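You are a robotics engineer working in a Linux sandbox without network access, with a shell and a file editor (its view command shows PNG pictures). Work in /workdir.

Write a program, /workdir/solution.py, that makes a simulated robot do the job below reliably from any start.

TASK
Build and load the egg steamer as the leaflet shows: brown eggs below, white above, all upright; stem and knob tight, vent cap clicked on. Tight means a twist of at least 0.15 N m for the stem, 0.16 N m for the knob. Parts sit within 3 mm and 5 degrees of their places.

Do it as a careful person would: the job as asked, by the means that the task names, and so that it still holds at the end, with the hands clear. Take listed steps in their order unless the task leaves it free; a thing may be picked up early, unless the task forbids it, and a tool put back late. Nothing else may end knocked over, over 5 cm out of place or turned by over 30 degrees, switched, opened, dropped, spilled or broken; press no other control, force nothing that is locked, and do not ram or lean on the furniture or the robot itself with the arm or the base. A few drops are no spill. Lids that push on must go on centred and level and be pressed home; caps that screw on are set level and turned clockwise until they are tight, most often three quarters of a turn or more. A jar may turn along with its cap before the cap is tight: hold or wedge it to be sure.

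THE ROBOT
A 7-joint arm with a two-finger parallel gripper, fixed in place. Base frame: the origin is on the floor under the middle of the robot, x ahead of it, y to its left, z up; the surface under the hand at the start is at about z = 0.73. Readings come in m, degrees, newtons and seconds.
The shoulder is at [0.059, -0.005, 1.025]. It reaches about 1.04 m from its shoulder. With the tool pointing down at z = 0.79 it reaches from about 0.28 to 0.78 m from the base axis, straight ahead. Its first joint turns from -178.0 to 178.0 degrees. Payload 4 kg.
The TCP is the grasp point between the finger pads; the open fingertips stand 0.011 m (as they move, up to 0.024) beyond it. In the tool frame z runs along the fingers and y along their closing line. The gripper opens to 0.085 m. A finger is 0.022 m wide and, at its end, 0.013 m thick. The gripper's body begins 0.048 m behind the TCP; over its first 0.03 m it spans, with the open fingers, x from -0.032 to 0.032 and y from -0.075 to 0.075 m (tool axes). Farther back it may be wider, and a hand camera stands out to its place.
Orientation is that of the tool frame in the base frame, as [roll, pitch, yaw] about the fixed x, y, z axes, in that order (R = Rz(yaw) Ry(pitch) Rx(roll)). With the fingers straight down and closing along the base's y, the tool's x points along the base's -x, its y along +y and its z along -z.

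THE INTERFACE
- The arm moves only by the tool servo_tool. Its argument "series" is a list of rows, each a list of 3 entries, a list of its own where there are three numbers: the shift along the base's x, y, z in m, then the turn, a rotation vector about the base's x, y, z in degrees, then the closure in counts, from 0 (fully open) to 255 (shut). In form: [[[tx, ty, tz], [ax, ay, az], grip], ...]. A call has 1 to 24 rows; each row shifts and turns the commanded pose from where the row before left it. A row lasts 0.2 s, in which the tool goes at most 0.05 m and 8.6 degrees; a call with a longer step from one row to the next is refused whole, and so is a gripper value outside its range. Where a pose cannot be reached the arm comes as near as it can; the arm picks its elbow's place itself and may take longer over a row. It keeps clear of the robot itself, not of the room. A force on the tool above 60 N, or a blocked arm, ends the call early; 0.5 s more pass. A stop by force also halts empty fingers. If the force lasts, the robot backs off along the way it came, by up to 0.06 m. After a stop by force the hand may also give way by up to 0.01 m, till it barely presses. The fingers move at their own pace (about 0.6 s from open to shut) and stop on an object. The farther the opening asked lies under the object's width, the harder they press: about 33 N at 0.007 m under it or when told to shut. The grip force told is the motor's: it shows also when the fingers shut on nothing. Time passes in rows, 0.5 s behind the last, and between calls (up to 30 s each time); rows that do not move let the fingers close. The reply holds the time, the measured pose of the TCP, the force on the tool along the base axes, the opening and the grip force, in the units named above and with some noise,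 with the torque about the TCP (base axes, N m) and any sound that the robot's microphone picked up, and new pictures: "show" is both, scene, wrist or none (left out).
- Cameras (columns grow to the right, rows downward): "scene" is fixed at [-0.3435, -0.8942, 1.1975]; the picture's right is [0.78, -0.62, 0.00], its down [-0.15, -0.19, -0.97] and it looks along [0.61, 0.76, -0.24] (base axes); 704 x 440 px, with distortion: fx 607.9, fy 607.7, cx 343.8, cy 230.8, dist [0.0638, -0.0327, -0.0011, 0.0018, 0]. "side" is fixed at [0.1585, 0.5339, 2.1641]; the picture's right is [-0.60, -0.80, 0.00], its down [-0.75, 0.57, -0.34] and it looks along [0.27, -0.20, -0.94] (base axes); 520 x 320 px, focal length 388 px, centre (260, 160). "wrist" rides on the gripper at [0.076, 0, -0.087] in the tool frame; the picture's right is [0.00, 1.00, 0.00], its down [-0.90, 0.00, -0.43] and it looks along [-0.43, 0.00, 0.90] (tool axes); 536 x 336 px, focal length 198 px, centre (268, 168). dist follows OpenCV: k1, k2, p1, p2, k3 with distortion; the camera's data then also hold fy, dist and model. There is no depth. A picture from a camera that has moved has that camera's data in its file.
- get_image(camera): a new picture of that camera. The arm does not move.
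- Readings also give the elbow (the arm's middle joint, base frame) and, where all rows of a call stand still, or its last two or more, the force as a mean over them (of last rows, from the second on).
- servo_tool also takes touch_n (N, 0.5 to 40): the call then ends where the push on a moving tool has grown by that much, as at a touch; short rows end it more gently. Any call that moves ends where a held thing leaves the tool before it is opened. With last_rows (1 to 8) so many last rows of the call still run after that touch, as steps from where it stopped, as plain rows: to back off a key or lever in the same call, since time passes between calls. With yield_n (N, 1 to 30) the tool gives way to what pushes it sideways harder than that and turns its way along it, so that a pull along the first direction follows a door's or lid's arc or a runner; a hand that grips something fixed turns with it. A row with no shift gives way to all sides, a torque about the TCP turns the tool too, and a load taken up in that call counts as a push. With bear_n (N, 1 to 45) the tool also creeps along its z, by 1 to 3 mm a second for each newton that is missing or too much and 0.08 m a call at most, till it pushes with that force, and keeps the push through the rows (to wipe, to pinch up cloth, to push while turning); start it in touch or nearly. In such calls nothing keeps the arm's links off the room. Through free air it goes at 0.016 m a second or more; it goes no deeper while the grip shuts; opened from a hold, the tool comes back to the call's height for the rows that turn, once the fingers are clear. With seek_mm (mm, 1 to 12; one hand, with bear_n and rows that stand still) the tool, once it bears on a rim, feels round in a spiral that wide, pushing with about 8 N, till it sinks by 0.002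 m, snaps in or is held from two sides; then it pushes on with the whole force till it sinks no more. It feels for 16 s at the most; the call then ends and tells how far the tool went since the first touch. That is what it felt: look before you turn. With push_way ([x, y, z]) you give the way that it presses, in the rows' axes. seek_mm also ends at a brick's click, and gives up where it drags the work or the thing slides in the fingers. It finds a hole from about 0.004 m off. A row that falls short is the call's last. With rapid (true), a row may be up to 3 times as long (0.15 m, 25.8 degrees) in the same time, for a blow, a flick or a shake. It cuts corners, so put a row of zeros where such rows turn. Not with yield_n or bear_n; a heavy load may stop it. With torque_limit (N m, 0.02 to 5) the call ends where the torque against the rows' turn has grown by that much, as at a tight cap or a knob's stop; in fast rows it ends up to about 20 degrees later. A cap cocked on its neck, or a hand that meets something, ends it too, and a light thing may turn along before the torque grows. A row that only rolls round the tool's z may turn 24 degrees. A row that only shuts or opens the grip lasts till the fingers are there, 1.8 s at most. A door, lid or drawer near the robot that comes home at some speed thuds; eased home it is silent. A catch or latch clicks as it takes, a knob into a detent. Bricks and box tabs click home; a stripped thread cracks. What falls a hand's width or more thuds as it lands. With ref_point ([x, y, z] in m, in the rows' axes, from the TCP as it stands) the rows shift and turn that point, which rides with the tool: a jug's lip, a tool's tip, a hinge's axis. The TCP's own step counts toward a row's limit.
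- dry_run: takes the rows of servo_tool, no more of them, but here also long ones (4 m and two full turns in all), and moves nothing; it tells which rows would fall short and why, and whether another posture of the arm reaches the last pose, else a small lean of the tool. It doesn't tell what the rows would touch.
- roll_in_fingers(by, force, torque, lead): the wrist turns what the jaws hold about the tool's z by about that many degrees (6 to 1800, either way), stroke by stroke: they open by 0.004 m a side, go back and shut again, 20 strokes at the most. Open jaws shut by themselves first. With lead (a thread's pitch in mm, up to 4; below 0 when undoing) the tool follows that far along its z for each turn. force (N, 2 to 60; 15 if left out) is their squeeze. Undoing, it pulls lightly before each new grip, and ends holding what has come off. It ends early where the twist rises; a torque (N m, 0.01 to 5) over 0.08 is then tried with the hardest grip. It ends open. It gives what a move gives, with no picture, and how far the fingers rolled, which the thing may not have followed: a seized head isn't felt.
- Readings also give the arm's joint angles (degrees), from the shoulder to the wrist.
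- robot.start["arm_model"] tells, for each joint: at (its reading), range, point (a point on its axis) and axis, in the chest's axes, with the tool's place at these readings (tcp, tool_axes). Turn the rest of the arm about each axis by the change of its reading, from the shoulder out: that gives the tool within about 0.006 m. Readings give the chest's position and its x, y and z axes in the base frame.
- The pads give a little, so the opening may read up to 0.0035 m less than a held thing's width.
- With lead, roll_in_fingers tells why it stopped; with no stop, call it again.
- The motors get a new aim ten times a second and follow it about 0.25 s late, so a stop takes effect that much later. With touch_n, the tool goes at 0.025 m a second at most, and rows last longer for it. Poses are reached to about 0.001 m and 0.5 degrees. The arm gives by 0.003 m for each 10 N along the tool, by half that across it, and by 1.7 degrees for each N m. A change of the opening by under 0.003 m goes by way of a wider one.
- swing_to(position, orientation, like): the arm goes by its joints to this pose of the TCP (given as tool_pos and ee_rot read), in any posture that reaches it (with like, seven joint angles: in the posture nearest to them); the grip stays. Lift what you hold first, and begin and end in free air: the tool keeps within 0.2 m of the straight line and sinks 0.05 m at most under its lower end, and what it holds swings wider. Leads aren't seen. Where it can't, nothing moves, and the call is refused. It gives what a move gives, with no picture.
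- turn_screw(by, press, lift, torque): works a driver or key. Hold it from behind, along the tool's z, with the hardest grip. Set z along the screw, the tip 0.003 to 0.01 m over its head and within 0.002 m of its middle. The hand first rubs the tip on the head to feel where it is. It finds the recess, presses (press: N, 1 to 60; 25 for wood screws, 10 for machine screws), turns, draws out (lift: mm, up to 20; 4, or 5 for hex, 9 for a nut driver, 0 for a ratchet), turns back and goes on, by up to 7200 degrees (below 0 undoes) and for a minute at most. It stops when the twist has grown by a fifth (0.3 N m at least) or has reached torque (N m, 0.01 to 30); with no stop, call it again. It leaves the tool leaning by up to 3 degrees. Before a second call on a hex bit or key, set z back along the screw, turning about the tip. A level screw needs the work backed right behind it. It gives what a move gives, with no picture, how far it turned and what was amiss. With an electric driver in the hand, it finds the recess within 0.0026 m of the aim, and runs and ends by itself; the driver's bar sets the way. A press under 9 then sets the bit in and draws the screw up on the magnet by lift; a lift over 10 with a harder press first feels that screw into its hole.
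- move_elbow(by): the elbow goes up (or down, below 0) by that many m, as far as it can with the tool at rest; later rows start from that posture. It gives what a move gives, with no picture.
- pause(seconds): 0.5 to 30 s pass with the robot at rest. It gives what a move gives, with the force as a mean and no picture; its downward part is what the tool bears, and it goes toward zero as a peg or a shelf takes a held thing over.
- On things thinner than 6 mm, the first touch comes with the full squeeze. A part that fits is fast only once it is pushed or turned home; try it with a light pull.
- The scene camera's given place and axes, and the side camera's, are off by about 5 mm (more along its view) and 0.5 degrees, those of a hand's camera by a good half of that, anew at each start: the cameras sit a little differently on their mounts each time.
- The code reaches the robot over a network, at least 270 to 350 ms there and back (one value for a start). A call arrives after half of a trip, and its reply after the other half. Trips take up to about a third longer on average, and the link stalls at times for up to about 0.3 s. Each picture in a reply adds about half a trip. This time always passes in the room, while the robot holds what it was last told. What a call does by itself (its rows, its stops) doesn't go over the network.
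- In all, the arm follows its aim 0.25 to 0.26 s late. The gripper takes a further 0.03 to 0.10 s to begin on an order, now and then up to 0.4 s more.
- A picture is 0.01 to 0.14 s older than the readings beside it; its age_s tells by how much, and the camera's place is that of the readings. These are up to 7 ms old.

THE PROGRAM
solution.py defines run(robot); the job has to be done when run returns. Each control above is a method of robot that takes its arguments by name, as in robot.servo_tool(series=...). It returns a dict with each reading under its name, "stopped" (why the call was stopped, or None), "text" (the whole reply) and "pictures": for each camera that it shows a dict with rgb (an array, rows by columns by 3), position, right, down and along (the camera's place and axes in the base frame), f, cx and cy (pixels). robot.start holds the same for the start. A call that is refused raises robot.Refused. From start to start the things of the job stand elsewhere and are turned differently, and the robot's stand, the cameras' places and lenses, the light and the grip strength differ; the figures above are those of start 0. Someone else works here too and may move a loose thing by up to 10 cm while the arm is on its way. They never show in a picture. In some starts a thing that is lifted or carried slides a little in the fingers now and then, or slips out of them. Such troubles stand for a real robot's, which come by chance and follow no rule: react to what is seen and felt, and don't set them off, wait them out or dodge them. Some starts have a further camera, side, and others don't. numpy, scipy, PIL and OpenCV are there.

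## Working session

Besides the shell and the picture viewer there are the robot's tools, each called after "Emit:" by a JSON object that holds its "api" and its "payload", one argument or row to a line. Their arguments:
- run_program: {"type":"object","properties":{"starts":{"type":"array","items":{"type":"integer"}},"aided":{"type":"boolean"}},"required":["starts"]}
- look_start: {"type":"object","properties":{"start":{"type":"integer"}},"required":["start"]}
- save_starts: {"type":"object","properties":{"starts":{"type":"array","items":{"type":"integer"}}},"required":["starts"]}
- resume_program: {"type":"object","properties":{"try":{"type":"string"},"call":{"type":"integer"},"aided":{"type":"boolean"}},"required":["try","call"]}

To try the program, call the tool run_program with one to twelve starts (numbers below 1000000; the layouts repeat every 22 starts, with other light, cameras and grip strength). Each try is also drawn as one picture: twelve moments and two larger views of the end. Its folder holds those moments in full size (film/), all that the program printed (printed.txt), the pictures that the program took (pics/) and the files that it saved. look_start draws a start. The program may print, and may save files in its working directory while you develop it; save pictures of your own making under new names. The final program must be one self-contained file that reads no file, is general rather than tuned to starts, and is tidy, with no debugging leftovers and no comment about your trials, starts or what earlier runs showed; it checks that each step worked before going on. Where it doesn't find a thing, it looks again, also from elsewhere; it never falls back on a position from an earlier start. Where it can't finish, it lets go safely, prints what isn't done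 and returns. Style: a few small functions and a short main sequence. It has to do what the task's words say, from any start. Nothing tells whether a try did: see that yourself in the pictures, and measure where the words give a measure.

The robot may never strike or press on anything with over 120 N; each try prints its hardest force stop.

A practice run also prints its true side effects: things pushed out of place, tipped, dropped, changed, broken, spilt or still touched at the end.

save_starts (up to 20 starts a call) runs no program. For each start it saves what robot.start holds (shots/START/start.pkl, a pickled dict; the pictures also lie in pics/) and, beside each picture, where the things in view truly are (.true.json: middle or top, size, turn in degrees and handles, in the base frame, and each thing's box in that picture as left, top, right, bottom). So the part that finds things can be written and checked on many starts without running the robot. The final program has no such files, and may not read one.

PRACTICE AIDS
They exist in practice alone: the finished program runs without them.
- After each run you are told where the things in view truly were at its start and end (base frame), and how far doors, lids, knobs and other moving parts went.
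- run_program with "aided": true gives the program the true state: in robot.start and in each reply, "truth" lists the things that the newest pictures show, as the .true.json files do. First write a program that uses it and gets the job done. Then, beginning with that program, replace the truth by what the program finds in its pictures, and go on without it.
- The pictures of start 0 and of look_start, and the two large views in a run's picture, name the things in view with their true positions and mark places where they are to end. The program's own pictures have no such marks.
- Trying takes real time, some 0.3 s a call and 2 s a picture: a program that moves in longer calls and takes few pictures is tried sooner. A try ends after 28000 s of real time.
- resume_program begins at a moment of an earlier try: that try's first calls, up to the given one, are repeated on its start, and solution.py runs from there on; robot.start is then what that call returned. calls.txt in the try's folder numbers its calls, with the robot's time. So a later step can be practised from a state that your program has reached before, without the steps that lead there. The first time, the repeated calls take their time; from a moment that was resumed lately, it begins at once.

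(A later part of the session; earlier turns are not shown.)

```bash
cd /workdir && cat src/shapes.py && cat src/vision.py
```

```text
# ---------------------------------------------------------------- the parts and the hand

def lathe(*profile, at=(0, 0, 0)):
    """Points on a round body, from the (radius, height) pairs of its profile."""
    ring = level(np.arange(0, 360, 7.5))
    return np.vstack([radius * ring + height * UP + at for radius, height in profile])


def box(xs, ys, zs):
    return np.array([[x, y, z] for x in xs for y in ys for z in zs])


@dataclass(eq=False)
class Kind:
    """A kind of part. Heights are over its foot; an egg's are over its widest ring."""
    name: str
    colour: str
    count: int
    patch: tuple        # radius and height of the patch of that colour
    bodies: list        # the convex pieces whose outline is seen
    bulk: list          # what the hand must keep clear of: radius, bottom, top, rounding
    grip: tuple = ()    # width, height of the grasp, lowest height of the fingertips
    holes: list = ()
    period: int = 0     # the turn after which it looks the same, if it isn't round
    seen: float = 0.5   # the least share of its outline that must fit for it to count as seen


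HOLES = [0.054 * level(angle) + 0.003 * UP for angle in (45.0, 135.0, 225.0, 315.0)]
EGG = lathe(*[(np.cos(a) * (0.0214 - 0.0018 * np.sin(a)), 0.0023 + 0.028 * np.sin(a))
              for a in np.radians(np.linspace(-90, 90, 25))])
HANDLES = [box((side * 0.098, side * 0.1215), (-0.0244, 0.0244), (0.021, 0.026)) for side in (1, -1)]
GLASS = lathe((0.093, 0), (0.093, 0.09), (0.06, 0.125), (0.0156, 0.152))
PAN = Kind("pan", "steel", 1, (0.1, 0.03), [lathe((0.08, 0), (0.0999, 0.0342))] + HANDLES,
           [(0.012, 0, 0.054, 0)], period=180, seen=0.38)
RACK = Kind("rack", "yellow", 2, (0.084, 0.003), [lathe((0.084, 0.003))], [(0.013, 0, 0.022, 0)],
            (0.026, 0.015, 0.005), [lathe((0.0184, 0), at=hole) for hole in HOLES], 90)
STEM = Kind("stem", "black", 1, (0.011, 0.022), [lathe((0.0105, 0.001), (0.0105, 0.045))],
            [(0.011, 0, 0.045, 0), (0.004, 0, 0.078, 0)], (0.022, 0.031, 0.008))
KNOB = Kind("knob", "red", 1, (0.014, 0.011), [lathe((0.0137, 0.001), (0.0137, 0.0195))],
            [(0.014, 0, 0.021, 0)], (0.028, 0.013, 0.004))
CAP = Kind("vent cap", "green", 1, (0.015, 0.008), [lathe((0.0151, 0.001), (0.0151, 0.0135))],
           [(0.015, 0, 0.015, 0)], (0.03, 0.01, 0.003))
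DOME = Kind("dome", "black", 1, (0.015, 0.142), [lathe((0.0156, 0.13), (0.0156, 0.152))],
            [(0.093, -0.1, 0.13, 0.04), (0.016, 0, 0.16, 0)], (0.0314, 0.144, 0.134))
BROWN, WHITE = EGGS = [Kind(f"{colour} egg", colour, 4, (0.0215, 0.002), [EGG], [(0.022, -0.026, 0.031, 0.021)],
                            (0.0426, 0, -0.0105)) for colour in ("brown", "white")]
KINDS = (RACK, PAN, DOME, STEM, KNOB, CAP, BROWN, WHITE)


@dataclass(eq=False)
class Thing:
    kind: Kind
    pos: np.ndarray
    axes: np.ndarray

    def place(self, points):
        return self.pos + points @ self.axes.T

    def centre(self):
        return self.place(self.kind.bodies[0].mean(0))

    def tilt(self):
        return between(self.axes[:, 2], UP)

    def gap(self, points):
        """How far the points are from this thing."""
        own = (points - self.pos) @ self.axes
        out, height = np.hypot(own[..., 0], own[..., 1]), own[..., 2]
        gaps = [np.hypot(np.maximum(out - radius + rounding, 0),
                         np.maximum(abs(height - (top + bottom) / 2) - (top - bottom) / 2 + rounding, 0)) - rounding
                for radius, bottom, top, rounding in self.kind.bulk]
        if self.kind is PAN:
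            gaps.append(np.hypot(np.maximum(abs(out - 0.097) - 0.003, 0), np.maximum(height - 0.035, 0)))
            gaps.append(np.linalg.norm(np.maximum(abs(abs(own) - [0.11, 0, 0]) - [0.012, 0.025, 0.028], 0), axis=-1))
        return np.min(gaps, 0)


def moved(things, shift, turn):
    """Copies of the things, turned as one body about the first one's origin and shifted."""
    pivot = things[0].pos
    return [Thing(thing.kind, pivot + shift + turn @ (thing.pos - pivot), turn @ thing.axes) for thing in things]


def fingertip(width):
    """How far the fingertips stand beyond the TCP at this opening."""
    return np.sqrt(0.057**2 - (width / 2 - 0.0052) ** 2) - 0.0325


def finger_pieces(width):
    """The fingers and the palm as convex pieces in the tool's frame."""
    tip, half = fingertip(width), width / 2
    pieces = [box((-0.032, 0.032), (-0.045, 0.045), (-0.057, -0.078))]
    for side in (1, -1):
        pad = box((-0.011, 0.011), (side * half, side * (half + 0.013)), (tip, tip - 0.038))
        knuckle = box((-0.014, 0.014), (side * half, side * (half + 0.03)), (tip - 0.047,))
        root = box((-0.02, 0.02), (side * 0.01, side * (0.06 + width / 5.5)), (-0.06,))
        pieces += [pad, np.vstack([pad[1::2], knuckle, root])]
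    return pieces


def hand_points(width):
    """Points all over the gripper, its camera and the wrist, in the tool's frame."""
    pieces = finger_pieces(width) + [box((0.03, 0.095), (-0.045, 0.045), (-0.078, -0.115)),
                                     box((-0.04, 0.04), (-0.04, 0.04), (-0.09, -0.2))]
    points = np.vstack([(a + (b - a) * part) for piece in pieces for a in piece for b in piece for part in (0.25, 0.5)])
    return points[np.unique((points / 0.008).round(), axis=0, return_index=True)[1]]


def grasp_point(thing, axes):
    """Where the TCP goes so that the pads hold the thing and their tips stay over what it stands on."""
    width, height, floor = thing.kind.grip
    slant = np.radians(min(max(between(axes[:, 2], -UP), between(axes[:, 2], -thing.axes[:, 2])), 40))
    depth = min(0.015, (height - floor - 0.011 * np.sin(slant)) / np.cos(slant))
    return thing.place(height * UP) - axes[:, 2] * (fingertip(width) - depth)


# ---------------------------------------------------------------- seeing

class Camera:
    """What is learnt about the hand camera and the table during the job."""

    def __init__(self):
        self.shift, self.turn = np.zeros(3), np.zeros(3)
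        self.table, self.table_colour = 0.73, np.ones(3, np.float32)


class View:
    """One picture of the hand camera."""

    def __init__(self, picture, camera, hidden=()):
        self.camera, self.rgb = camera, picture["rgb"].astype(np.float32)
        self.pos = np.array(picture["position"])
        self.axes = Rotation.from_matrix(np.array([picture[k] for k in ("right", "down", "along")]).T).as_matrix()
        self.focal, self.centre = picture["f"], np.array([picture["cx"], picture["cy"]]) - 0.5
        self.clear = self.cover(hidden)
        self.sort_colours()

    def project(self, points):
        own = ((points - self.pos) @ self.axes - self.camera.shift) @ spin(self.camera.turn)
        return self.centre + self.focal * own[..., :2] / np.maximum(own[..., 2:], 0.005)

    def cover(self, pieces):
        """1 where the picture is clear of these convex pieces, else 0."""
        clear = np.ones(self.rgb.shape[:2], np.uint8)
        for points in pieces:
            cv2.fillConvexPoly(clear, cv2.convexHull(self.project(points).round().astype(np.int32)), 0)
        return cv2.erode(clear, np.ones((7, 7), np.uint8)).astype(np.float32)

    def past(self, things):
        """This view without what the things hide."""
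        view = copy(self)
        view.clear = self.clear * self.cover([thing.place(GLASS if thing.kind is DOME else thing.kind.bodies[0])
                                              for thing in things])
        return view

    def in_front(self, thing, things):
        """Those of the things that may hide a part of this one: the higher ones, and nearer ones as high."""
        def before(there, here):
            nearer = np.linalg.norm(there - self.pos) < np.linalg.norm(here - self.pos)
            return np.linalg.norm(there - here) < 0.2 and there[2] - here[2] > (-0.008 if nearer else 0.008)

        return [other for other in things if other.kind is not PAN and before(other.centre(), thing.centre())]

    def shows(self, thing):
        return sample(self.clear, self.project(thing.place(thing.kind.bodies[0]))).mean() > 0.4

    def sort_colours(self):
        red, green, blue = cv2.split((cv2.GaussianBlur(self.rgb, (0, 0), 0.7) + 4) / (self.camera.table_colour + 4))
        warm, cold = np.log(red / green), np.log(blue / green)
        table = (abs(warm + 0.01) < 0.06) & (abs(cold + 0.02) < 0.08) & (green > 0.36)
        light = green / (np.median(green[table]) if table.sum() > 3000 else 1.0)
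        grey = (np.hypot(warm - 0.11, cold - 0.07) < 0.11) & (warm + 0.5 * cold > 0.075) | (self.rgb.min(2) > 225)
        colours = dict(
            flat=table | (cold < -0.65) | (cold > 0.25) & (warm < -0.15) & (warm > -0.6),
            steel=grey, white=grey * np.where(light > 0.9, 1.0, 0.5), black=(light < 0.33) & (cold < 0.3) | grey & (light < 0.6),
            yellow=(cold < -0.65) & (warm > 0.1), brown=(warm > 0.25) & (warm < 0.8) & (cold < -0.1) & (cold > -0.65),
            red=(warm > 0.35) & (cold > -0.13), green=(warm < -0.15) & (cold < -0.1))
        self.colours = {name: mask.astype(np.float16) for name, mask in colours.items()}


def sample(image, pixels):
    """The image's values at an array of pixel places; 0 outside it."""
    grid = pixels.astype(np.float32).reshape(len(pixels), -1, 2)
    values = cv2.remap(image.astype(np.float32, copy=False), grid, None, cv2.INTER_LINEAR)
    return values.reshape(pixels.shape[:-1] + image.shape[2:])


def share(views, colour, points):
    """For each point: the share of the views in which it has this colour, and how many views show it."""
    seen = hits = 0.0
    for view in views:
        pixels = view.project(points)
        clear = sample(view.clear, pixels)
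        seen, hits = seen + clear, hits + clear * sample(view.colours[colour], pixels)
    return hits / np.maximum(seen, 1e-3), seen


def outline(view, thing):
    """Points of the thing's own frame along its outline in this view, with the outward normals in the picture."""
    points, normals = [], []
    for piece, sign in [(p, 1) for p in thing.kind.bodies] + [(p, -1) for p in thing.kind.holes]:
        pixels = view.project(thing.place(piece))
        hull = cv2.convexHull(pixels.astype(np.float32), returnPoints=False)[:, 0]
        hull = np.append(hull, hull[0])
        sides = np.diff(pixels[hull], axis=0)
        ends = np.append(0, np.cumsum(np.linalg.norm(sides, axis=1)))
        marks = np.linspace(0, ends[-1], int(np.clip(ends[-1] / 2, 16, 150)), endpoint=False)
        points.append(np.stack([np.interp(marks, ends, piece[hull, k]) for k in range(3)], 1))
        normals.append(sign * unit(sides[np.searchsorted(ends, marks, "right") - 1, ::-1] * [1, -1]))
    return np.vstack(points), np.vstack(normals)


def find_edges(view, thing, reach):
    """Looks across the thing's outline for the edge of its colour, up to `reach` pixels either way."""
    points, normals = outline(view, thing)
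    pixels = view.project(thing.place(points))
    steps = np.arange(-reach - 2.5, reach + 2.6, 0.5)
    lines = pixels[:, None] + normals[:, None] * steps[:, None]
    shown = (sample(view.clear, lines)[:, 3:-3].min(1) > 0.99) & (thing.place(points)[:, 2] > thing.pos[2] - 0.012)
    rgb = sample(view.rgb, lines)
    own = sample(view.colours[thing.kind.colour], lines)
    if thing.kind is PAN:
        own = np.maximum(own, sample(view.colours["black"], lines))
    jump = np.linalg.norm(rgb[:, 6:-2] - rgb[:, 2:-6], axis=2)
    inside, outside = np.maximum(own[:, :-8], own[:, 2:-6]), own[:, 8:]
    peaks = (jump[:, 1:-1] > jump[:, :-2]) & (jump[:, 1:-1] >= jump[:, 2:])
    score = peaks * (np.sqrt(jump) * (0.2 + inside) * (1.05 - outside))[:, 1:-1]
    rows, best = np.arange(len(score)), score.argmax(1)
    a, b, c = (jump[rows, best + k] for k in range(3))
    offset = steps[best + 5] + 0.25 * (a - c) / np.minimum(a - 2 * b + c, -1e-6)
    found = shown & (score[rows, best] > 1.5) & (b > 12)
    return points[found], normals[found], (pixels + normals * offset[:, None])[found], shown.sum()


def fit(things, views, loose, around=(), reaches=(5, 3, 2, 1.5), camera=None, frame=np.eye(3)):
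    """Moves the things, as one body, onto their edges in the views.

    Returns the share of their visible outline that then lies on an edge, and the moved things.
    `loose` tells how far they may be off: along the frame's x, y, z in m and about them in degrees.
    The things `around` may hide them. With `camera`, the camera's mount is fitted too.
    """
    spread = np.append(loose, [0.003] * 3 + [0.4] * 3 if camera else [])
    state, mount = np.zeros(len(spread)), camera and (camera.shift, camera.turn)
    sights = [(view.past(view.in_front(thing, [*things, *around])), index)
              for view in views for index, thing in enumerate(things)]

    def changed(state):
        change = state * spread
        if camera:
            camera.shift, camera.turn = mount[0] + change[6:9], mount[1] + change[9:]
        return moved(things, frame @ change[:3], spin(frame @ change[3:6]))

    def misses(state):
        now = changed(state)
        return np.concatenate([((view.project(now[index].place(points)) - pixels) * normals).sum(1)
                               for (view, index), (points, normals, pixels, _) in zip(sights, edges)])

    for reach in reaches:
        edges = [find_edges(view, changed(state)[index], reach) for view, index in sights]
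        slopes = np.stack([misses(state + step) - misses(state - step) for step in 0.01 * np.eye(len(state))], 1) / 0.02
        for _ in range(4):
            miss = misses(state)
            weighted = slopes.T / (1 + (miss / (0.25 * reach)) ** 2) / 0.8**2
            state = state - np.linalg.solve(weighted @ slopes + np.eye(len(state)), weighted @ miss + state)
    return np.exp(-(misses(state) / 0.7) ** 2).sum() / max(sum(edge[3] for edge in edges), 20), changed(state)


def blobs(kind, views, middle, extent):
    """Places within `extent` of `middle`, and as high, where the views agree on the patch of such a thing."""
    cell, (radius, height) = 0.004, kind.patch
    steps = np.arange(-extent, extent, cell)
    grid = np.stack(np.meshgrid(middle[0] + steps, middle[1] + steps, middle[2]), -1)[:, :, 0]
    part, seen = share(views, kind.colour, grid + height * UP)
    part, seen = part.astype(np.float32), (seen > 0.9).astype(np.float32)
    size = int((radius + 0.024) / cell)
    apart = np.hypot(*np.mgrid[-size:size + 1, -size:size + 1]) * cell

    def mean(area):
        area = area.astype(np.float32)
        return cv2.filter2D(part * seen, -1, area) / np.maximum(cv2.filter2D(seen, -1, area), 0.5 * area.sum())

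    score = mean(apart < max(0.7 * radius, radius - 0.005)) - mean(abs(apart - radius - 0.016) < 0.006)
    peaks = (score > 0.25) & (score >= cv2.dilate(score, (apart < radius + 0.01).astype(np.uint8)))
    return grid[peaks][np.argsort(-score[peaks])][:40 if kind.colour == "black" else kind.count + 6]


def looseness(kind, shift=0.01, turn=10):
    """How far a thing that stands on something may be off: along x, y, z and about them."""
    if kind in EGGS:
        return [shift, shift, 0.004, turn, turn, turn]
    return [shift, shift, 0.001, 0, 0, turn if kind.period else 0]


def examine(model, views, spot, around):
    """How well the things of the model explain the views when the first one is at `spot`, and those things."""
    kind, period = model[0].kind, max(thing.kind.period for thing in model)
    guesses = [moved(model, spot - model[0].pos, spin(turn * UP)) for turn in np.arange(0.0, period or 1, 15)]
    views = sorted((view for view in views if view.shows(guesses[0][0])), key=lambda v: np.linalg.norm(v.pos - spot))[:5]
    if len(views) < 2 or np.hypot(*spot[:2]) > 1.05:
        return 0.0, None
    fits = [fit(guess, views, looseness(kind), around) for guess in guesses]
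    if kind in EGGS and (fits[0][0] < 0.75 or fits[0][1][0].tilt() > 12):
        fits += [fit([Thing(kind, spot - 0.004 * UP, spin(90 * level(a)))], views, looseness(kind, turn=20), around)
                 for a in np.arange(0.0, 360.0, 60.0)]
    return max(fits, key=lambda result: result[0])


def search(model, views, known, extent, least):
    """Copies of the model that the views show within `extent` of it besides the known things, the surest first."""
    spots, found = blobs(model[0].kind, views, model[0].pos, extent), []
    for quality, things in sorted((examine(model, views, spot, known) for spot in spots), key=lambda result: -result[0]):
        if quality > least and all(other.gap(things[0].centre()) > 0.002 for other in known + [f[0] for f in found]):
            found.append(things)
    return found
```

```bash
cd /workdir && cat src/job.py
```

```text
# ---------------------------------------------------------------- handling

CEILING = 0.185   # over the table: nothing that stands on it reaches this high
LIFT = 0.06       # the upright part of every approach
SPARE = 0.016     # how much wider than a thing the fingers open


def limit(cost):
    """Leaves small costs as they are and makes those over 1 prohibitive."""
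    return cost + 100 * max(cost - 1, 0)


def adopt(things, measured):
    for thing, new in zip(things, measured):
        thing.pos, thing.axes = new.pos, new.axes
    return True


class Cell:
    """The arm, what it holds and what is known of the table."""

    def __init__(self, robot):
        self.arm, self.camera = Arm(robot), Camera()
        self.things, self.built, self.overview = [], [], []
        self.held = self.in_hand = self.source = None

    def loose(self, kind):
        return [thing for thing in self.things if thing.kind is kind and thing not in self.built]

    def besides(self, things):
        return [other for other in self.things if other not in things and other is not self.held]

    def base(self):
        """The uppermost large part of the steamer."""
        return [thing for thing in self.built if thing.kind in (PAN, RACK, DOME)][-1]

    def group(self, thing):
        """The thing and those that are seen to move with it."""
        if thing not in self.built:
            return [thing]
        rest = self.built[self.built.index(self.base()):] if self.base().kind is DOME else self.built
        return [thing] + [other for other in rest if other is not thing]

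    def carried(self):
        """The held thing where the hand now has it."""
        arm, thing = self.arm, self.held
        if arm.reply["finger_force"] < 3:
            raise Trouble(f"the {thing.kind.name} has left the fingers")
        thing.pos, thing.axes = arm.pos + arm.axes @ self.in_hand.pos, arm.axes @ self.in_hand.axes
        return thing

    def picture(self):
        arm = self.arm
        picture = arm.robot.get_image(camera="wrist")["pictures"]["wrist"]
        return View(picture, self.camera, [arm.pos + piece @ arm.axes.T for piece in finger_pieces(arm.width)])

    # ---- free travel

    def cruise(self):
        """The height of the TCP at which hand and load clear everything."""
        top = max([self.camera.table + CEILING] + [thing.pos[2] + CEILING for thing in self.built if thing.kind is DOME])
        return top + (self.held.kind.grip[1] + 0.04 if self.held else 0.025)

    def raised(self, pos, axes):
        """The place at cruising height behind the tool."""
        return pos + axes[:, 2] * min((self.cruise() - pos[2]) / axes[2, 2], 0)

    def travel(self, pos, axes):
        """Up, across and down along the tool's axis to a pose in free air."""
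        arm = self.arm
        start, end = (self.raised(arm.pos, arm.axes), arm.axes), (self.raised(pos, axes), axes)
        arm.move(route((arm.pos, arm.axes), start) + route(start, end))
        if abs(arm.reply["joint angles"][2]) > 40 or np.linalg.norm(arm.pos - end[0]) > 0.03:
            arm.swing(*end)
        arm.go(pos, axes)

    def withdraw(self):
        self.arm.go(self.arm.pos + LIFT * UP, within=0.02)

    def look(self, target, heading, side):
        """A picture with the target to one side, the camera turned by `heading` from outward."""
        height, poses = max(self.cruise(), target[2] + 0.12), []
        for tilt in range(0, 45, 10):
            axes = hand_axes(azimuth(target) + heading, tilt, azimuth(target))
            ray, pos = axes @ [-0.1, side, 1.0], target - axes @ CAMERA
            poses.append((pos + ray * (height - pos[2]) / ray[2], axes, tilt / 200))
        pos, axes, _ = min(poses, key=lambda pose: strain(*pose[:2]) + pose[2])
        self.travel(pos, axes)
        return self.picture().past([self.carried()] if self.held else [])

    # ---- finding things

    def find(self, kind, views, least):
        """Things of this kind on the table that are not known yet."""
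        model = Thing(kind, np.array([0.2, 0.0, self.camera.table + (0.026 if kind in EGGS else 0)]), np.eye(3))
        return [things[0] for things in search([model], views, self.besides([]), 0.9, least)]

    def missing(self):
        return [kind for kind in KINDS for _ in range(kind.count - sum(thing.kind is kind for thing in self.things))]

    def stock_up(self, views):
        for kind in dict.fromkeys(self.missing()):
            self.things += self.find(kind, views, kind.seen)[:self.missing().count(kind)]

    def hunt(self):
        """Looks over the work area, from one place after another, until every thing is known."""
        angles = [azimuth(thing.pos) for thing in self.things]
        angles, self.overview = np.linspace(min(angles) - 5, max(angles) + 5, 5), []
        for radius, height, tilt in ((0.5, 0.35, 25), (0.42, 0.26, 8), (0.64, 0.33, 25)):
            angles = angles[::-1]
            for angle in angles:
                self.travel(radius * level(angle) + [*SHOULDER[:2], self.camera.table + height], hand_axes(angle, tilt))
                self.overview.append(self.picture())
            self.stock_up(self.overview)
            if not self.missing():
                return
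        raise Trouble("not found: " + ", ".join(kind.name for kind in self.missing()))

    def survey(self):
        """Finds the table's colour and height, the camera's true mount and all the parts."""
        arm, camera, views, self.things = self.arm, self.camera, [], []
        arm.go(np.append(arm.pos[:2], max(arm.pos[2], 1.06)))
        for angle in np.arange(75.0, -76.0, -30.0):
            arm.swing(0.45 * level(angle) + [*SHOULDER[:2], 1.15], hand_axes(angle, 27))
            views.append(self.picture())
        racks = self.find(RACK, views, RACK.seen / 2)
        if not racks:
            raise Trouble("no rack in sight")
        rack = min(racks[:2], key=lambda thing: np.hypot(*thing.pos[:2]))
        views += [self.look(rack.pos, *place) for place in ((-90, -0.4), (-90, 0.4), (0, 0), (90, -0.4), (90, 0.4))]
        quality, (rack,) = fit([rack], views, [0.01, 0.01, 0.01, 0, 0, 5], (), (8, 5, 3, 2, 1.5, 1.5), camera)
        if quality < 0.7:
            raise Trouble("the camera could not be checked against a rack")
        around = [sample(view.rgb, view.project(rack.place(lathe((0.1, 0))))) for view in views[-5:]]
        camera.table, camera.table_colour = rack.pos[2], np.median(np.vstack(around), 0)
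        for view in views:
            view.sort_colours()
        self.stock_up(views)
        self.hunt()
        self.overview += views
        self.built = self.loose(PAN)

    def measure(self, things, views, loose):
        """Fits the things, as one body, near where they were; tells whether they were seen there."""
        quality, fitted = fit(things, views, loose, self.besides(things))
        return quality > min(thing.kind.seen for thing in things) and adopt(things, fitted)

    def update(self, thing, views):
        """Finds the thing where it was or else nearby; tells whether it was seen."""
        group = self.group(thing)
        if self.measure(group, views, looseness(thing.kind)):
            return True
        found = search(group, views, self.besides(group), 0.15, min(part.kind.seen for part in group))
        return bool(found) and adopt(group, found[0])

    def locate(self, thing):
        """Finds the thing and its neighbours anew from close by; returns the views."""
        sides, views = (0.9, -0.9) if self.held and self.held.kind in (RACK, DOME) else (0.4, -0.4), []
        for heading in (0, 70, -70):
            views += [self.look(thing.centre(), heading, side) for side in sides]
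            if self.update(thing, views):
                for other in self.besides(self.built + [thing]):
                    if other.gap(thing.pos) < 0.15 and all(view.shows(other) for view in views):
                        self.update(other, views)
                return views
        if thing not in self.built:
            self.things.remove(thing)
        raise Trouble(f"the {thing.kind.name} is not to be seen")

    def confirm(self, thing, views):
        """A last look before the hand goes down: at how the held thing sits, and whether this one has stayed."""
        view, group, before = self.picture(), self.group(thing), thing.pos
        if self.held:
            self.check_hold(view)
            view = view.past([self.carried()])
        if not self.measure(group, [view], [0.002, 0.002, 0, 0, 0, 0]) or np.linalg.norm(thing.pos - before) > 0.004:
            raise Trouble(f"the {thing.kind.name} is not where it was")
        self.measure(group, views + [view], looseness(thing.kind, 0.003, 4))

    def check_hold(self, view):
        """Measures how the thing now sits between the fingers."""
        thing, arm = self.carried(), self.arm
        quality, (seen,) = fit([thing], [view], [0.002, 0.0005, 0.002, 1, 3, 1], (), (12, 8, 5, 3, 2, 1.5), frame=arm.axes)
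        if quality > 0.4:
            self.in_hand = Thing(thing.kind, (seen.pos - arm.pos) @ arm.axes, arm.axes.T @ seen.axes)

    # ---- picking and placing

    def awkward(self, pos, axes, points, obstacles):
        """The cost of a low pose: the arm's strain on the way there and how near the hand comes to things."""
        hand = pos + points @ axes.T
        gap = min([thing.gap(hand).min() for thing in obstacles] + [1.0])
        reach = max(strain(p, axes) for p in (pos, pos + LIFT * UP, self.raised(pos + LIFT * UP, axes)))
        return limit(reach) + limit(max(0.016 - gap, 0) ** 2 / 0.012**2)

    def obstacles(self, thing, pos):
        """What the hand must keep clear of with the thing at `pos`; what lies right under that does not count."""
        return [other for other in self.besides([thing]) if other.gap(pos) < 0.2
                and (other.kind in EGGS or np.linalg.norm((other.pos - pos)[:2]) > 0.01)]

    def plan_grasp(self, thing, views):
        """The way of the hand that suits the arm, the neighbours and whatever else is seen to stand there."""
        points, axis = hand_points(thing.kind.grip[0] + SPARE), thing.axes[:, 2]
        obstacles, plans = self.obstacles(thing, thing.pos), []
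        for heading in bearing(axis) + np.arange(0.0, 360.0, 10.0):
            for tilt in range(-40, 41, 10):
                axes = hand_axes(heading, tilt)
                pos = grasp_point(thing, axes)
                cost = (tilt / 60) ** 2 + (between(axes[:, 2], -axis) / 60) ** 2 + 10 * (axes[:, 1] @ axis) ** 2
                plans.append((cost + self.awkward(pos, axes, points, obstacles), pos, axes))
        plans = sorted(plans, key=lambda plan: plan[0])[:80]

        def clutter(pos, axes):
            low = pos + points @ axes.T
            flat, seen = share(self.overview + views, "flat", low[np.argsort(low[:, 2])[:200]])
            return 5 * np.mean((seen > 0.9) & (flat * seen < 0.9))

        if np.linalg.norm((thing.pos - self.base().pos)[:2]) > 0.1:
            plans = [(cost + clutter(pos, axes), pos, axes) for cost, pos, axes in plans]
        cost, _, axes = min(plans, key=lambda plan: plan[0])
        if cost > 40:
            raise Trouble(f"there is no room to take the {thing.kind.name}")
        return axes

    def reach(self, thing, axes, views):
        """Brings the open fingers round the thing."""
        arm = self.arm
        arm.fingers(thing.kind.grip[0] + SPARE)
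        self.travel(grasp_point(thing, axes) + LIFT * UP, axes)
        self.confirm(thing, views)
        pos = grasp_point(thing, arm.axes)
        if arm.feel(pos + 0.003 * UP, 5):
            raise Trouble(f"the hand met something at the {thing.kind.name}")
        arm.settle(pos)

    def clasp(self, kind, squeeze=0.008):
        arm = self.arm
        arm.fingers(kind.grip[0] - (0.0045 if kind in EGGS else squeeze))
        if arm.reply["finger_force"] < 5 or abs(arm.width - kind.grip[0]) > 0.004:
            raise Trouble(f"the fingers did not get the {kind.name}")

    def fetch(self, kind):
        """Takes a loose thing of this kind into the hand, unless one is there already."""
        if self.held:
            return self.carried()
        if not self.loose(kind):
            self.hunt()
        arm, thing = self.arm, min(self.loose(kind), key=lambda thing: np.hypot(*thing.pos[:2]) - (thing.tilt() > 15))
        views = self.locate(thing)
        self.reach(thing, self.plan_grasp(thing, views), views)
        self.clasp(kind)
        self.held, self.source = thing, (arm.pos, arm.axes)
        self.in_hand = Thing(kind, (thing.pos - arm.pos) @ arm.axes, arm.axes.T @ thing.axes)
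        self.in_hand.pos -= self.in_hand.place(kind.grip[1] * UP) * [0, 1, 0]
        arm.go(arm.pos + LIFT * UP)
        return self.carried()

    def upright(self, yaw, part=1.0):
        """Axes of the hand that stand the held thing upright, or a part of the way, and turn it to `yaw`."""
        thing = self.carried()
        lean = spin(part * turn_onto(thing.axes[:, 2], UP))
        return spin((yaw - bearing((lean @ thing.axes)[:, 0])) * UP) @ lean @ self.arm.axes

    def plan_place(self, seats, yaws, parts=(1.0,)):
        """The best of the seats for the held thing, the way of the hand there and how much of its tilt that undoes."""
        thing, plans = self.carried(), []
        points = hand_points(thing.kind.grip[0] + SPARE)
        for index, seat in enumerate(seats):
            obstacles = self.obstacles(thing, seat)
            for part in parts:
                for yaw in yaws:
                    axes, left = self.upright(yaw, part), (1 - part) * thing.tilt()
                    cost = (left > 0) + left / 20 + max(between(axes[:, 2], -UP) - 43, 0)
                    cost += self.awkward(seat - axes @ self.in_hand.pos, axes, points, obstacles)
                    plans.append((cost, index, axes, part))
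        cost, *plan = min(plans, key=lambda plan: plan[0])
        if cost > 40:
            raise Trouble(f"there is no room to set the {thing.kind.name} down")
        return plan

    def release(self):
        self.arm.fingers(self.carried().kind.grip[0] + SPARE)
        self.held = None

    def recover(self):
        """Gets the hand clear after a step has failed, and forgets where a dropped thing was."""
        arm = self.arm
        if self.held and arm.reply["finger_force"] < 3:
            self.things.remove(self.held)
            self.held = None
        if not self.held:
            arm.fingers(min(arm.width + 0.01, 0.085))
        if arm.pos[2] < self.cruise() - 0.02:
            self.withdraw()

    def put_back(self):
        """Sets the held thing down where it came from."""
        pos, axes = self.source
        self.travel(pos + LIFT * UP, axes)
        self.arm.feel(pos - 0.005 * UP, 3)
        self.release()
        self.withdraw()


# ---------------------------------------------------------------- the steps of the leaflet

DRAG = 1.3   # degrees by which tightening turns a rack along


def set_on(cell, kind, top, seat):
    """Lowers a part over the steamer's middle from the height `top` to the height `seat` over its base part."""
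    arm, base, pan = cell.arm, cell.base(), cell.built[0]
    views = cell.locate(base)
    thing = cell.fetch(kind)
    _, axes, _ = cell.plan_place([base.place(seat * UP)], bearing(pan.axes[:, 0]) + np.arange(0.0, 360.0, kind.period or 15))
    spot = base.place((top + 0.03) * UP) - axes @ cell.in_hand.pos
    if kind in (RACK, DOME):
        spot = cell.raised(spot, axes)
        beside = [spot + side * (spot[2] + 0.09 - base.pos[2]) * axes[:, 1] for side in (0.7, -0.7)]
        spot = min(beside, key=lambda pos: limit(strain(pos, axes)) + np.linalg.norm(pos - arm.pos))
    cell.travel(spot, axes)
    cell.confirm(base, views)
    yaw = bearing(cell.carried().axes[:, 0])
    axes = cell.upright(yaw + wrap(bearing(pan.axes[:, 0]) + DRAG - yaw, kind.period) if kind.period else yaw)
    if kind in (RACK, DOME):
        arm.go(np.append((base.pos - axes @ cell.in_hand.pos)[:2], spot[2]), axes)
    arm.go(base.place((top + 0.006) * UP) - axes @ cell.in_hand.pos, axes)
    arm.settle(base.place((top + 0.003) * UP), cell.in_hand.pos)
    lower(cell, base.pos[2] + seat)
    cell.release()
    thing.pos, thing.axes = base.place(seat * UP), spin(bearing(thing.axes[:, 0]) * UP)
    cell.built.append(thing)
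    cell.withdraw()


def lower(cell, height):
    """Lowers the held part until it rests at this height; where it catches, pushes lightly and then feels round."""
    arm = cell.arm
    for search_options in ({}, {}, dict(seek_mm=3, push_way=[0, 0, -1]), {}):
        touched = arm.feel(arm.pos - (cell.carried().pos[2] - height + 0.006) * UP, 4, 0.002)
        if touched and abs(cell.carried().pos[2] - height) < 0.003:
            return
        arm.stay(3, bear_n=8, **search_options)
        arm.move([(arm.pos + 0.003 * UP, arm.axes)])
    raise Trouble(f"the {cell.held.kind.name} did not come to rest in its place")


def inspect(cell):
    """Measures the steamer from all round; returns the views."""
    base = cell.base()
    views = [cell.look(base.pos, heading, side) for heading in (-60, 60) for side in (0.5, -0.5)]
    if not cell.update(base, views):
        raise Trouble("the steamer is not to be seen")
    for thing in (cell.built[0], base):
        cell.measure([thing], views, [0, 0, 0, 0, 0, 3])
    return views


def align(cell):
    """Turns the rack that was set on last until its holes lie toward the pan's handles as the leaflet shows."""
    arm, pan, rack = cell.arm, cell.built[0], cell.base()
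    for allowed in (1.3, 1.3, 1.6, 2.0, 2.5):
        views = inspect(cell)
        turn = wrap(bearing(pan.axes[:, 0]) + DRAG - bearing(rack.axes[:, 0]), RACK.period)
        if abs(turn) < allowed:
            return
        cell.reach(rack, hand_axes(azimuth(rack.pos)), views)
        cell.clasp(RACK)
        arm.go(arm.pos, spin(turn * UP) @ arm.axes)
        rack.axes = spin(turn * UP) @ rack.axes
        arm.fingers(RACK.grip[0] + SPARE)
        cell.withdraw()
    raise Trouble("the rack does not stay in line with the pan")


def tighten(cell, torque):
    """Runs the part that was set on last down its thread, then twists it tight while pressing the pan onto the table."""
    arm, part = cell.arm, cell.built[-1]
    cell.reach(part, hand_axes(azimuth(part.pos)), cell.locate(cell.base()))
    for _ in range(5):
        if arm.read(arm.robot.roll_in_fingers(by=1800, force=15, torque=0.08, lead=1.25)):
            cell.clasp(part.kind, 0.012)
            arm.stay(3, bear_n=9)
            stopped = arm.follow([(arm.pos, spin(-angle * UP) @ arm.axes) for angle in range(1, 25)], torque_limit=torque)
            arm.fingers(part.kind.grip[0] + SPARE)
            if stopped and "torque" in stopped:
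                part.pos = cell.base().place(0.022 * UP)
                cell.withdraw()
                inspect(cell)
                return
            torque = max(torque - 0.02, 0.19)
    raise Trouble(f"the {part.kind.name} did not get tight")


def seats(rack):
    return [rack.place(hole + 0.0138 * UP) for hole in HOLES]


def seat_egg(cell, kind):
    """Sets an egg into a free hole of the upper rack so far, as upright as the hand can."""
    arm, rack = cell.arm, cell.base()
    views = cell.locate(rack)
    egg = cell.fetch(kind)
    free = [k for k, seat in enumerate(seats(rack)) if all(other.gap(seat) > 0.01 for other in cell.besides([]))]
    parts = (1.0, 0.9, 0.8, 0.7, 0.6, 0.5, 0.4) if egg.tilt() > 15 else (1.0,)
    index, axes, part = cell.plan_place([seats(rack)[k] for k in free], np.arange(0.0, 360.0, 15.0), parts)
    cell.travel(seats(rack)[free[index]] + LIFT * UP - axes @ cell.in_hand.pos, axes)
    cell.confirm(rack, views)
    if part == 1.0:
        axes = cell.upright(bearing(cell.carried().axes[:, 0]))
    lean = axes @ cell.in_hand.axes[:, 2]
    seat = seats(rack)[free[index]] + 0.0046 * lean[2] * lean * [1, 1, 0]
    arm.go(seat + 0.02 * UP - axes @ cell.in_hand.pos, axes)
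    if not arm.feel(seat + 0.005 * UP - arm.axes @ cell.in_hand.pos, 3, 0.002):
        arm.settle(seat + 0.003 * UP, cell.in_hand.pos)
    if not arm.feel(arm.pos - 0.009 * UP, 2, 0.0006) or np.linalg.norm(cell.carried().pos - seat) > 0.005:
        raise Trouble(f"the {kind.name} did not come to rest in its hole")
    cell.release()
    if part == 1.0:
        cell.built.append(egg)
    cell.withdraw()


def load_eggs(cell, kind):
    """Fills the upper rack so far with eggs, and sets those anew that do not stand upright in their holes."""
    def eggs():
        return [thing for thing in cell.built if thing.kind is kind]

    for _ in range(12):
        if len(eggs()) < kind.count:
            attempt(cell, seat_egg, kind)
        if len(eggs()) == kind.count:
            views = inspect(cell)
            for egg in eggs():
                seen = cell.measure([egg], views, looseness(kind, 0.003))
                if not seen or egg.tilt() > 4.5 or min(np.linalg.norm(egg.pos - seat) for seat in seats(cell.base())) > 0.003:
                    cell.built.remove(egg)
            if len(eggs()) == kind.count:
                return
    raise Trouble(f"the {kind.name}s do not all stand upright")


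def press_cap(cell):
    """Presses the cap home with the shut fingertips; if it is not heard to snap, tries it with a light pull."""
    arm, cap = cell.arm, cell.built[-1]
    axes, top = hand_axes(azimuth(cap.pos)), cap.place((0.015 + fingertip(0.0)) * UP)
    cell.travel(top + 0.03 * UP, axes)
    arm.fingers(0.0)
    arm.settle(top + 0.008 * UP)
    if not arm.feel(top - 0.006 * UP, 3, 0.001):
        raise Trouble("the vent cap is not on the dome")
    arm.heard = ""
    arm.stay(8, bear_n=22)
    cell.withdraw()
    if "snap" not in arm.heard or True:
        cell.reach(cap, axes, [])
        cell.clasp(CAP)
        start, before = arm.pos, arm.force()
        arm.feel(start + 0.003 * UP, 8, 0.0005)
        pull = before - arm.force()
        arm.feel(start - 0.002 * UP, 5, 0.0005)
        arm.fingers(CAP.grip[0] + SPARE)
        cell.withdraw()
        if pull < 1.2:
            raise Trouble("the vent cap has not clicked on")


STEPS = [
    ("finding the parts", Cell.survey),
    ("lower rack", set_on, RACK, 0.054, 0.02),
    ("lining up the lower rack", align),
    ("stem", set_on, STEM, 0.034, 0.026),
    ("tightening the stem", tighten, 0.24),
    ("brown eggs", load_eggs, BROWN),
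    ("upper rack", set_on, RACK, 0.1, 0.067),
    ("lining up the upper rack", align),
    ("knob", set_on, KNOB, 0.033, 0.029),
    ("tightening the knob", tighten, 0.21),
    ("white eggs", load_eggs, WHITE),
    ("dome", set_on, DOME, 0.049, -0.065),
    ("vent cap", set_on, CAP, 0.16, 0.1535),
    ("pressing the vent cap home", press_cap),
]


def attempt(cell, step, *details):
    for left in (3, 2, 1, 0):
        try:
            return step(cell, *details)
        except (Trouble, cell.arm.robot.Refused) as trouble:
            print(f"{trouble}; {'trying again' if left else 'giving up'}")
            cell.recover()
    raise Trouble("a step kept failing")


def run(robot):
    cell, todo = Cell(robot), list(STEPS)
    try:
        while todo:
            attempt(cell, *todo[0][1:])
            todo.pop(0)
    except (Trouble, robot.Refused):
        print("Not done:", ", ".join(step[0] for step in todo))
        if cell.held:
            cell.put_back()
```

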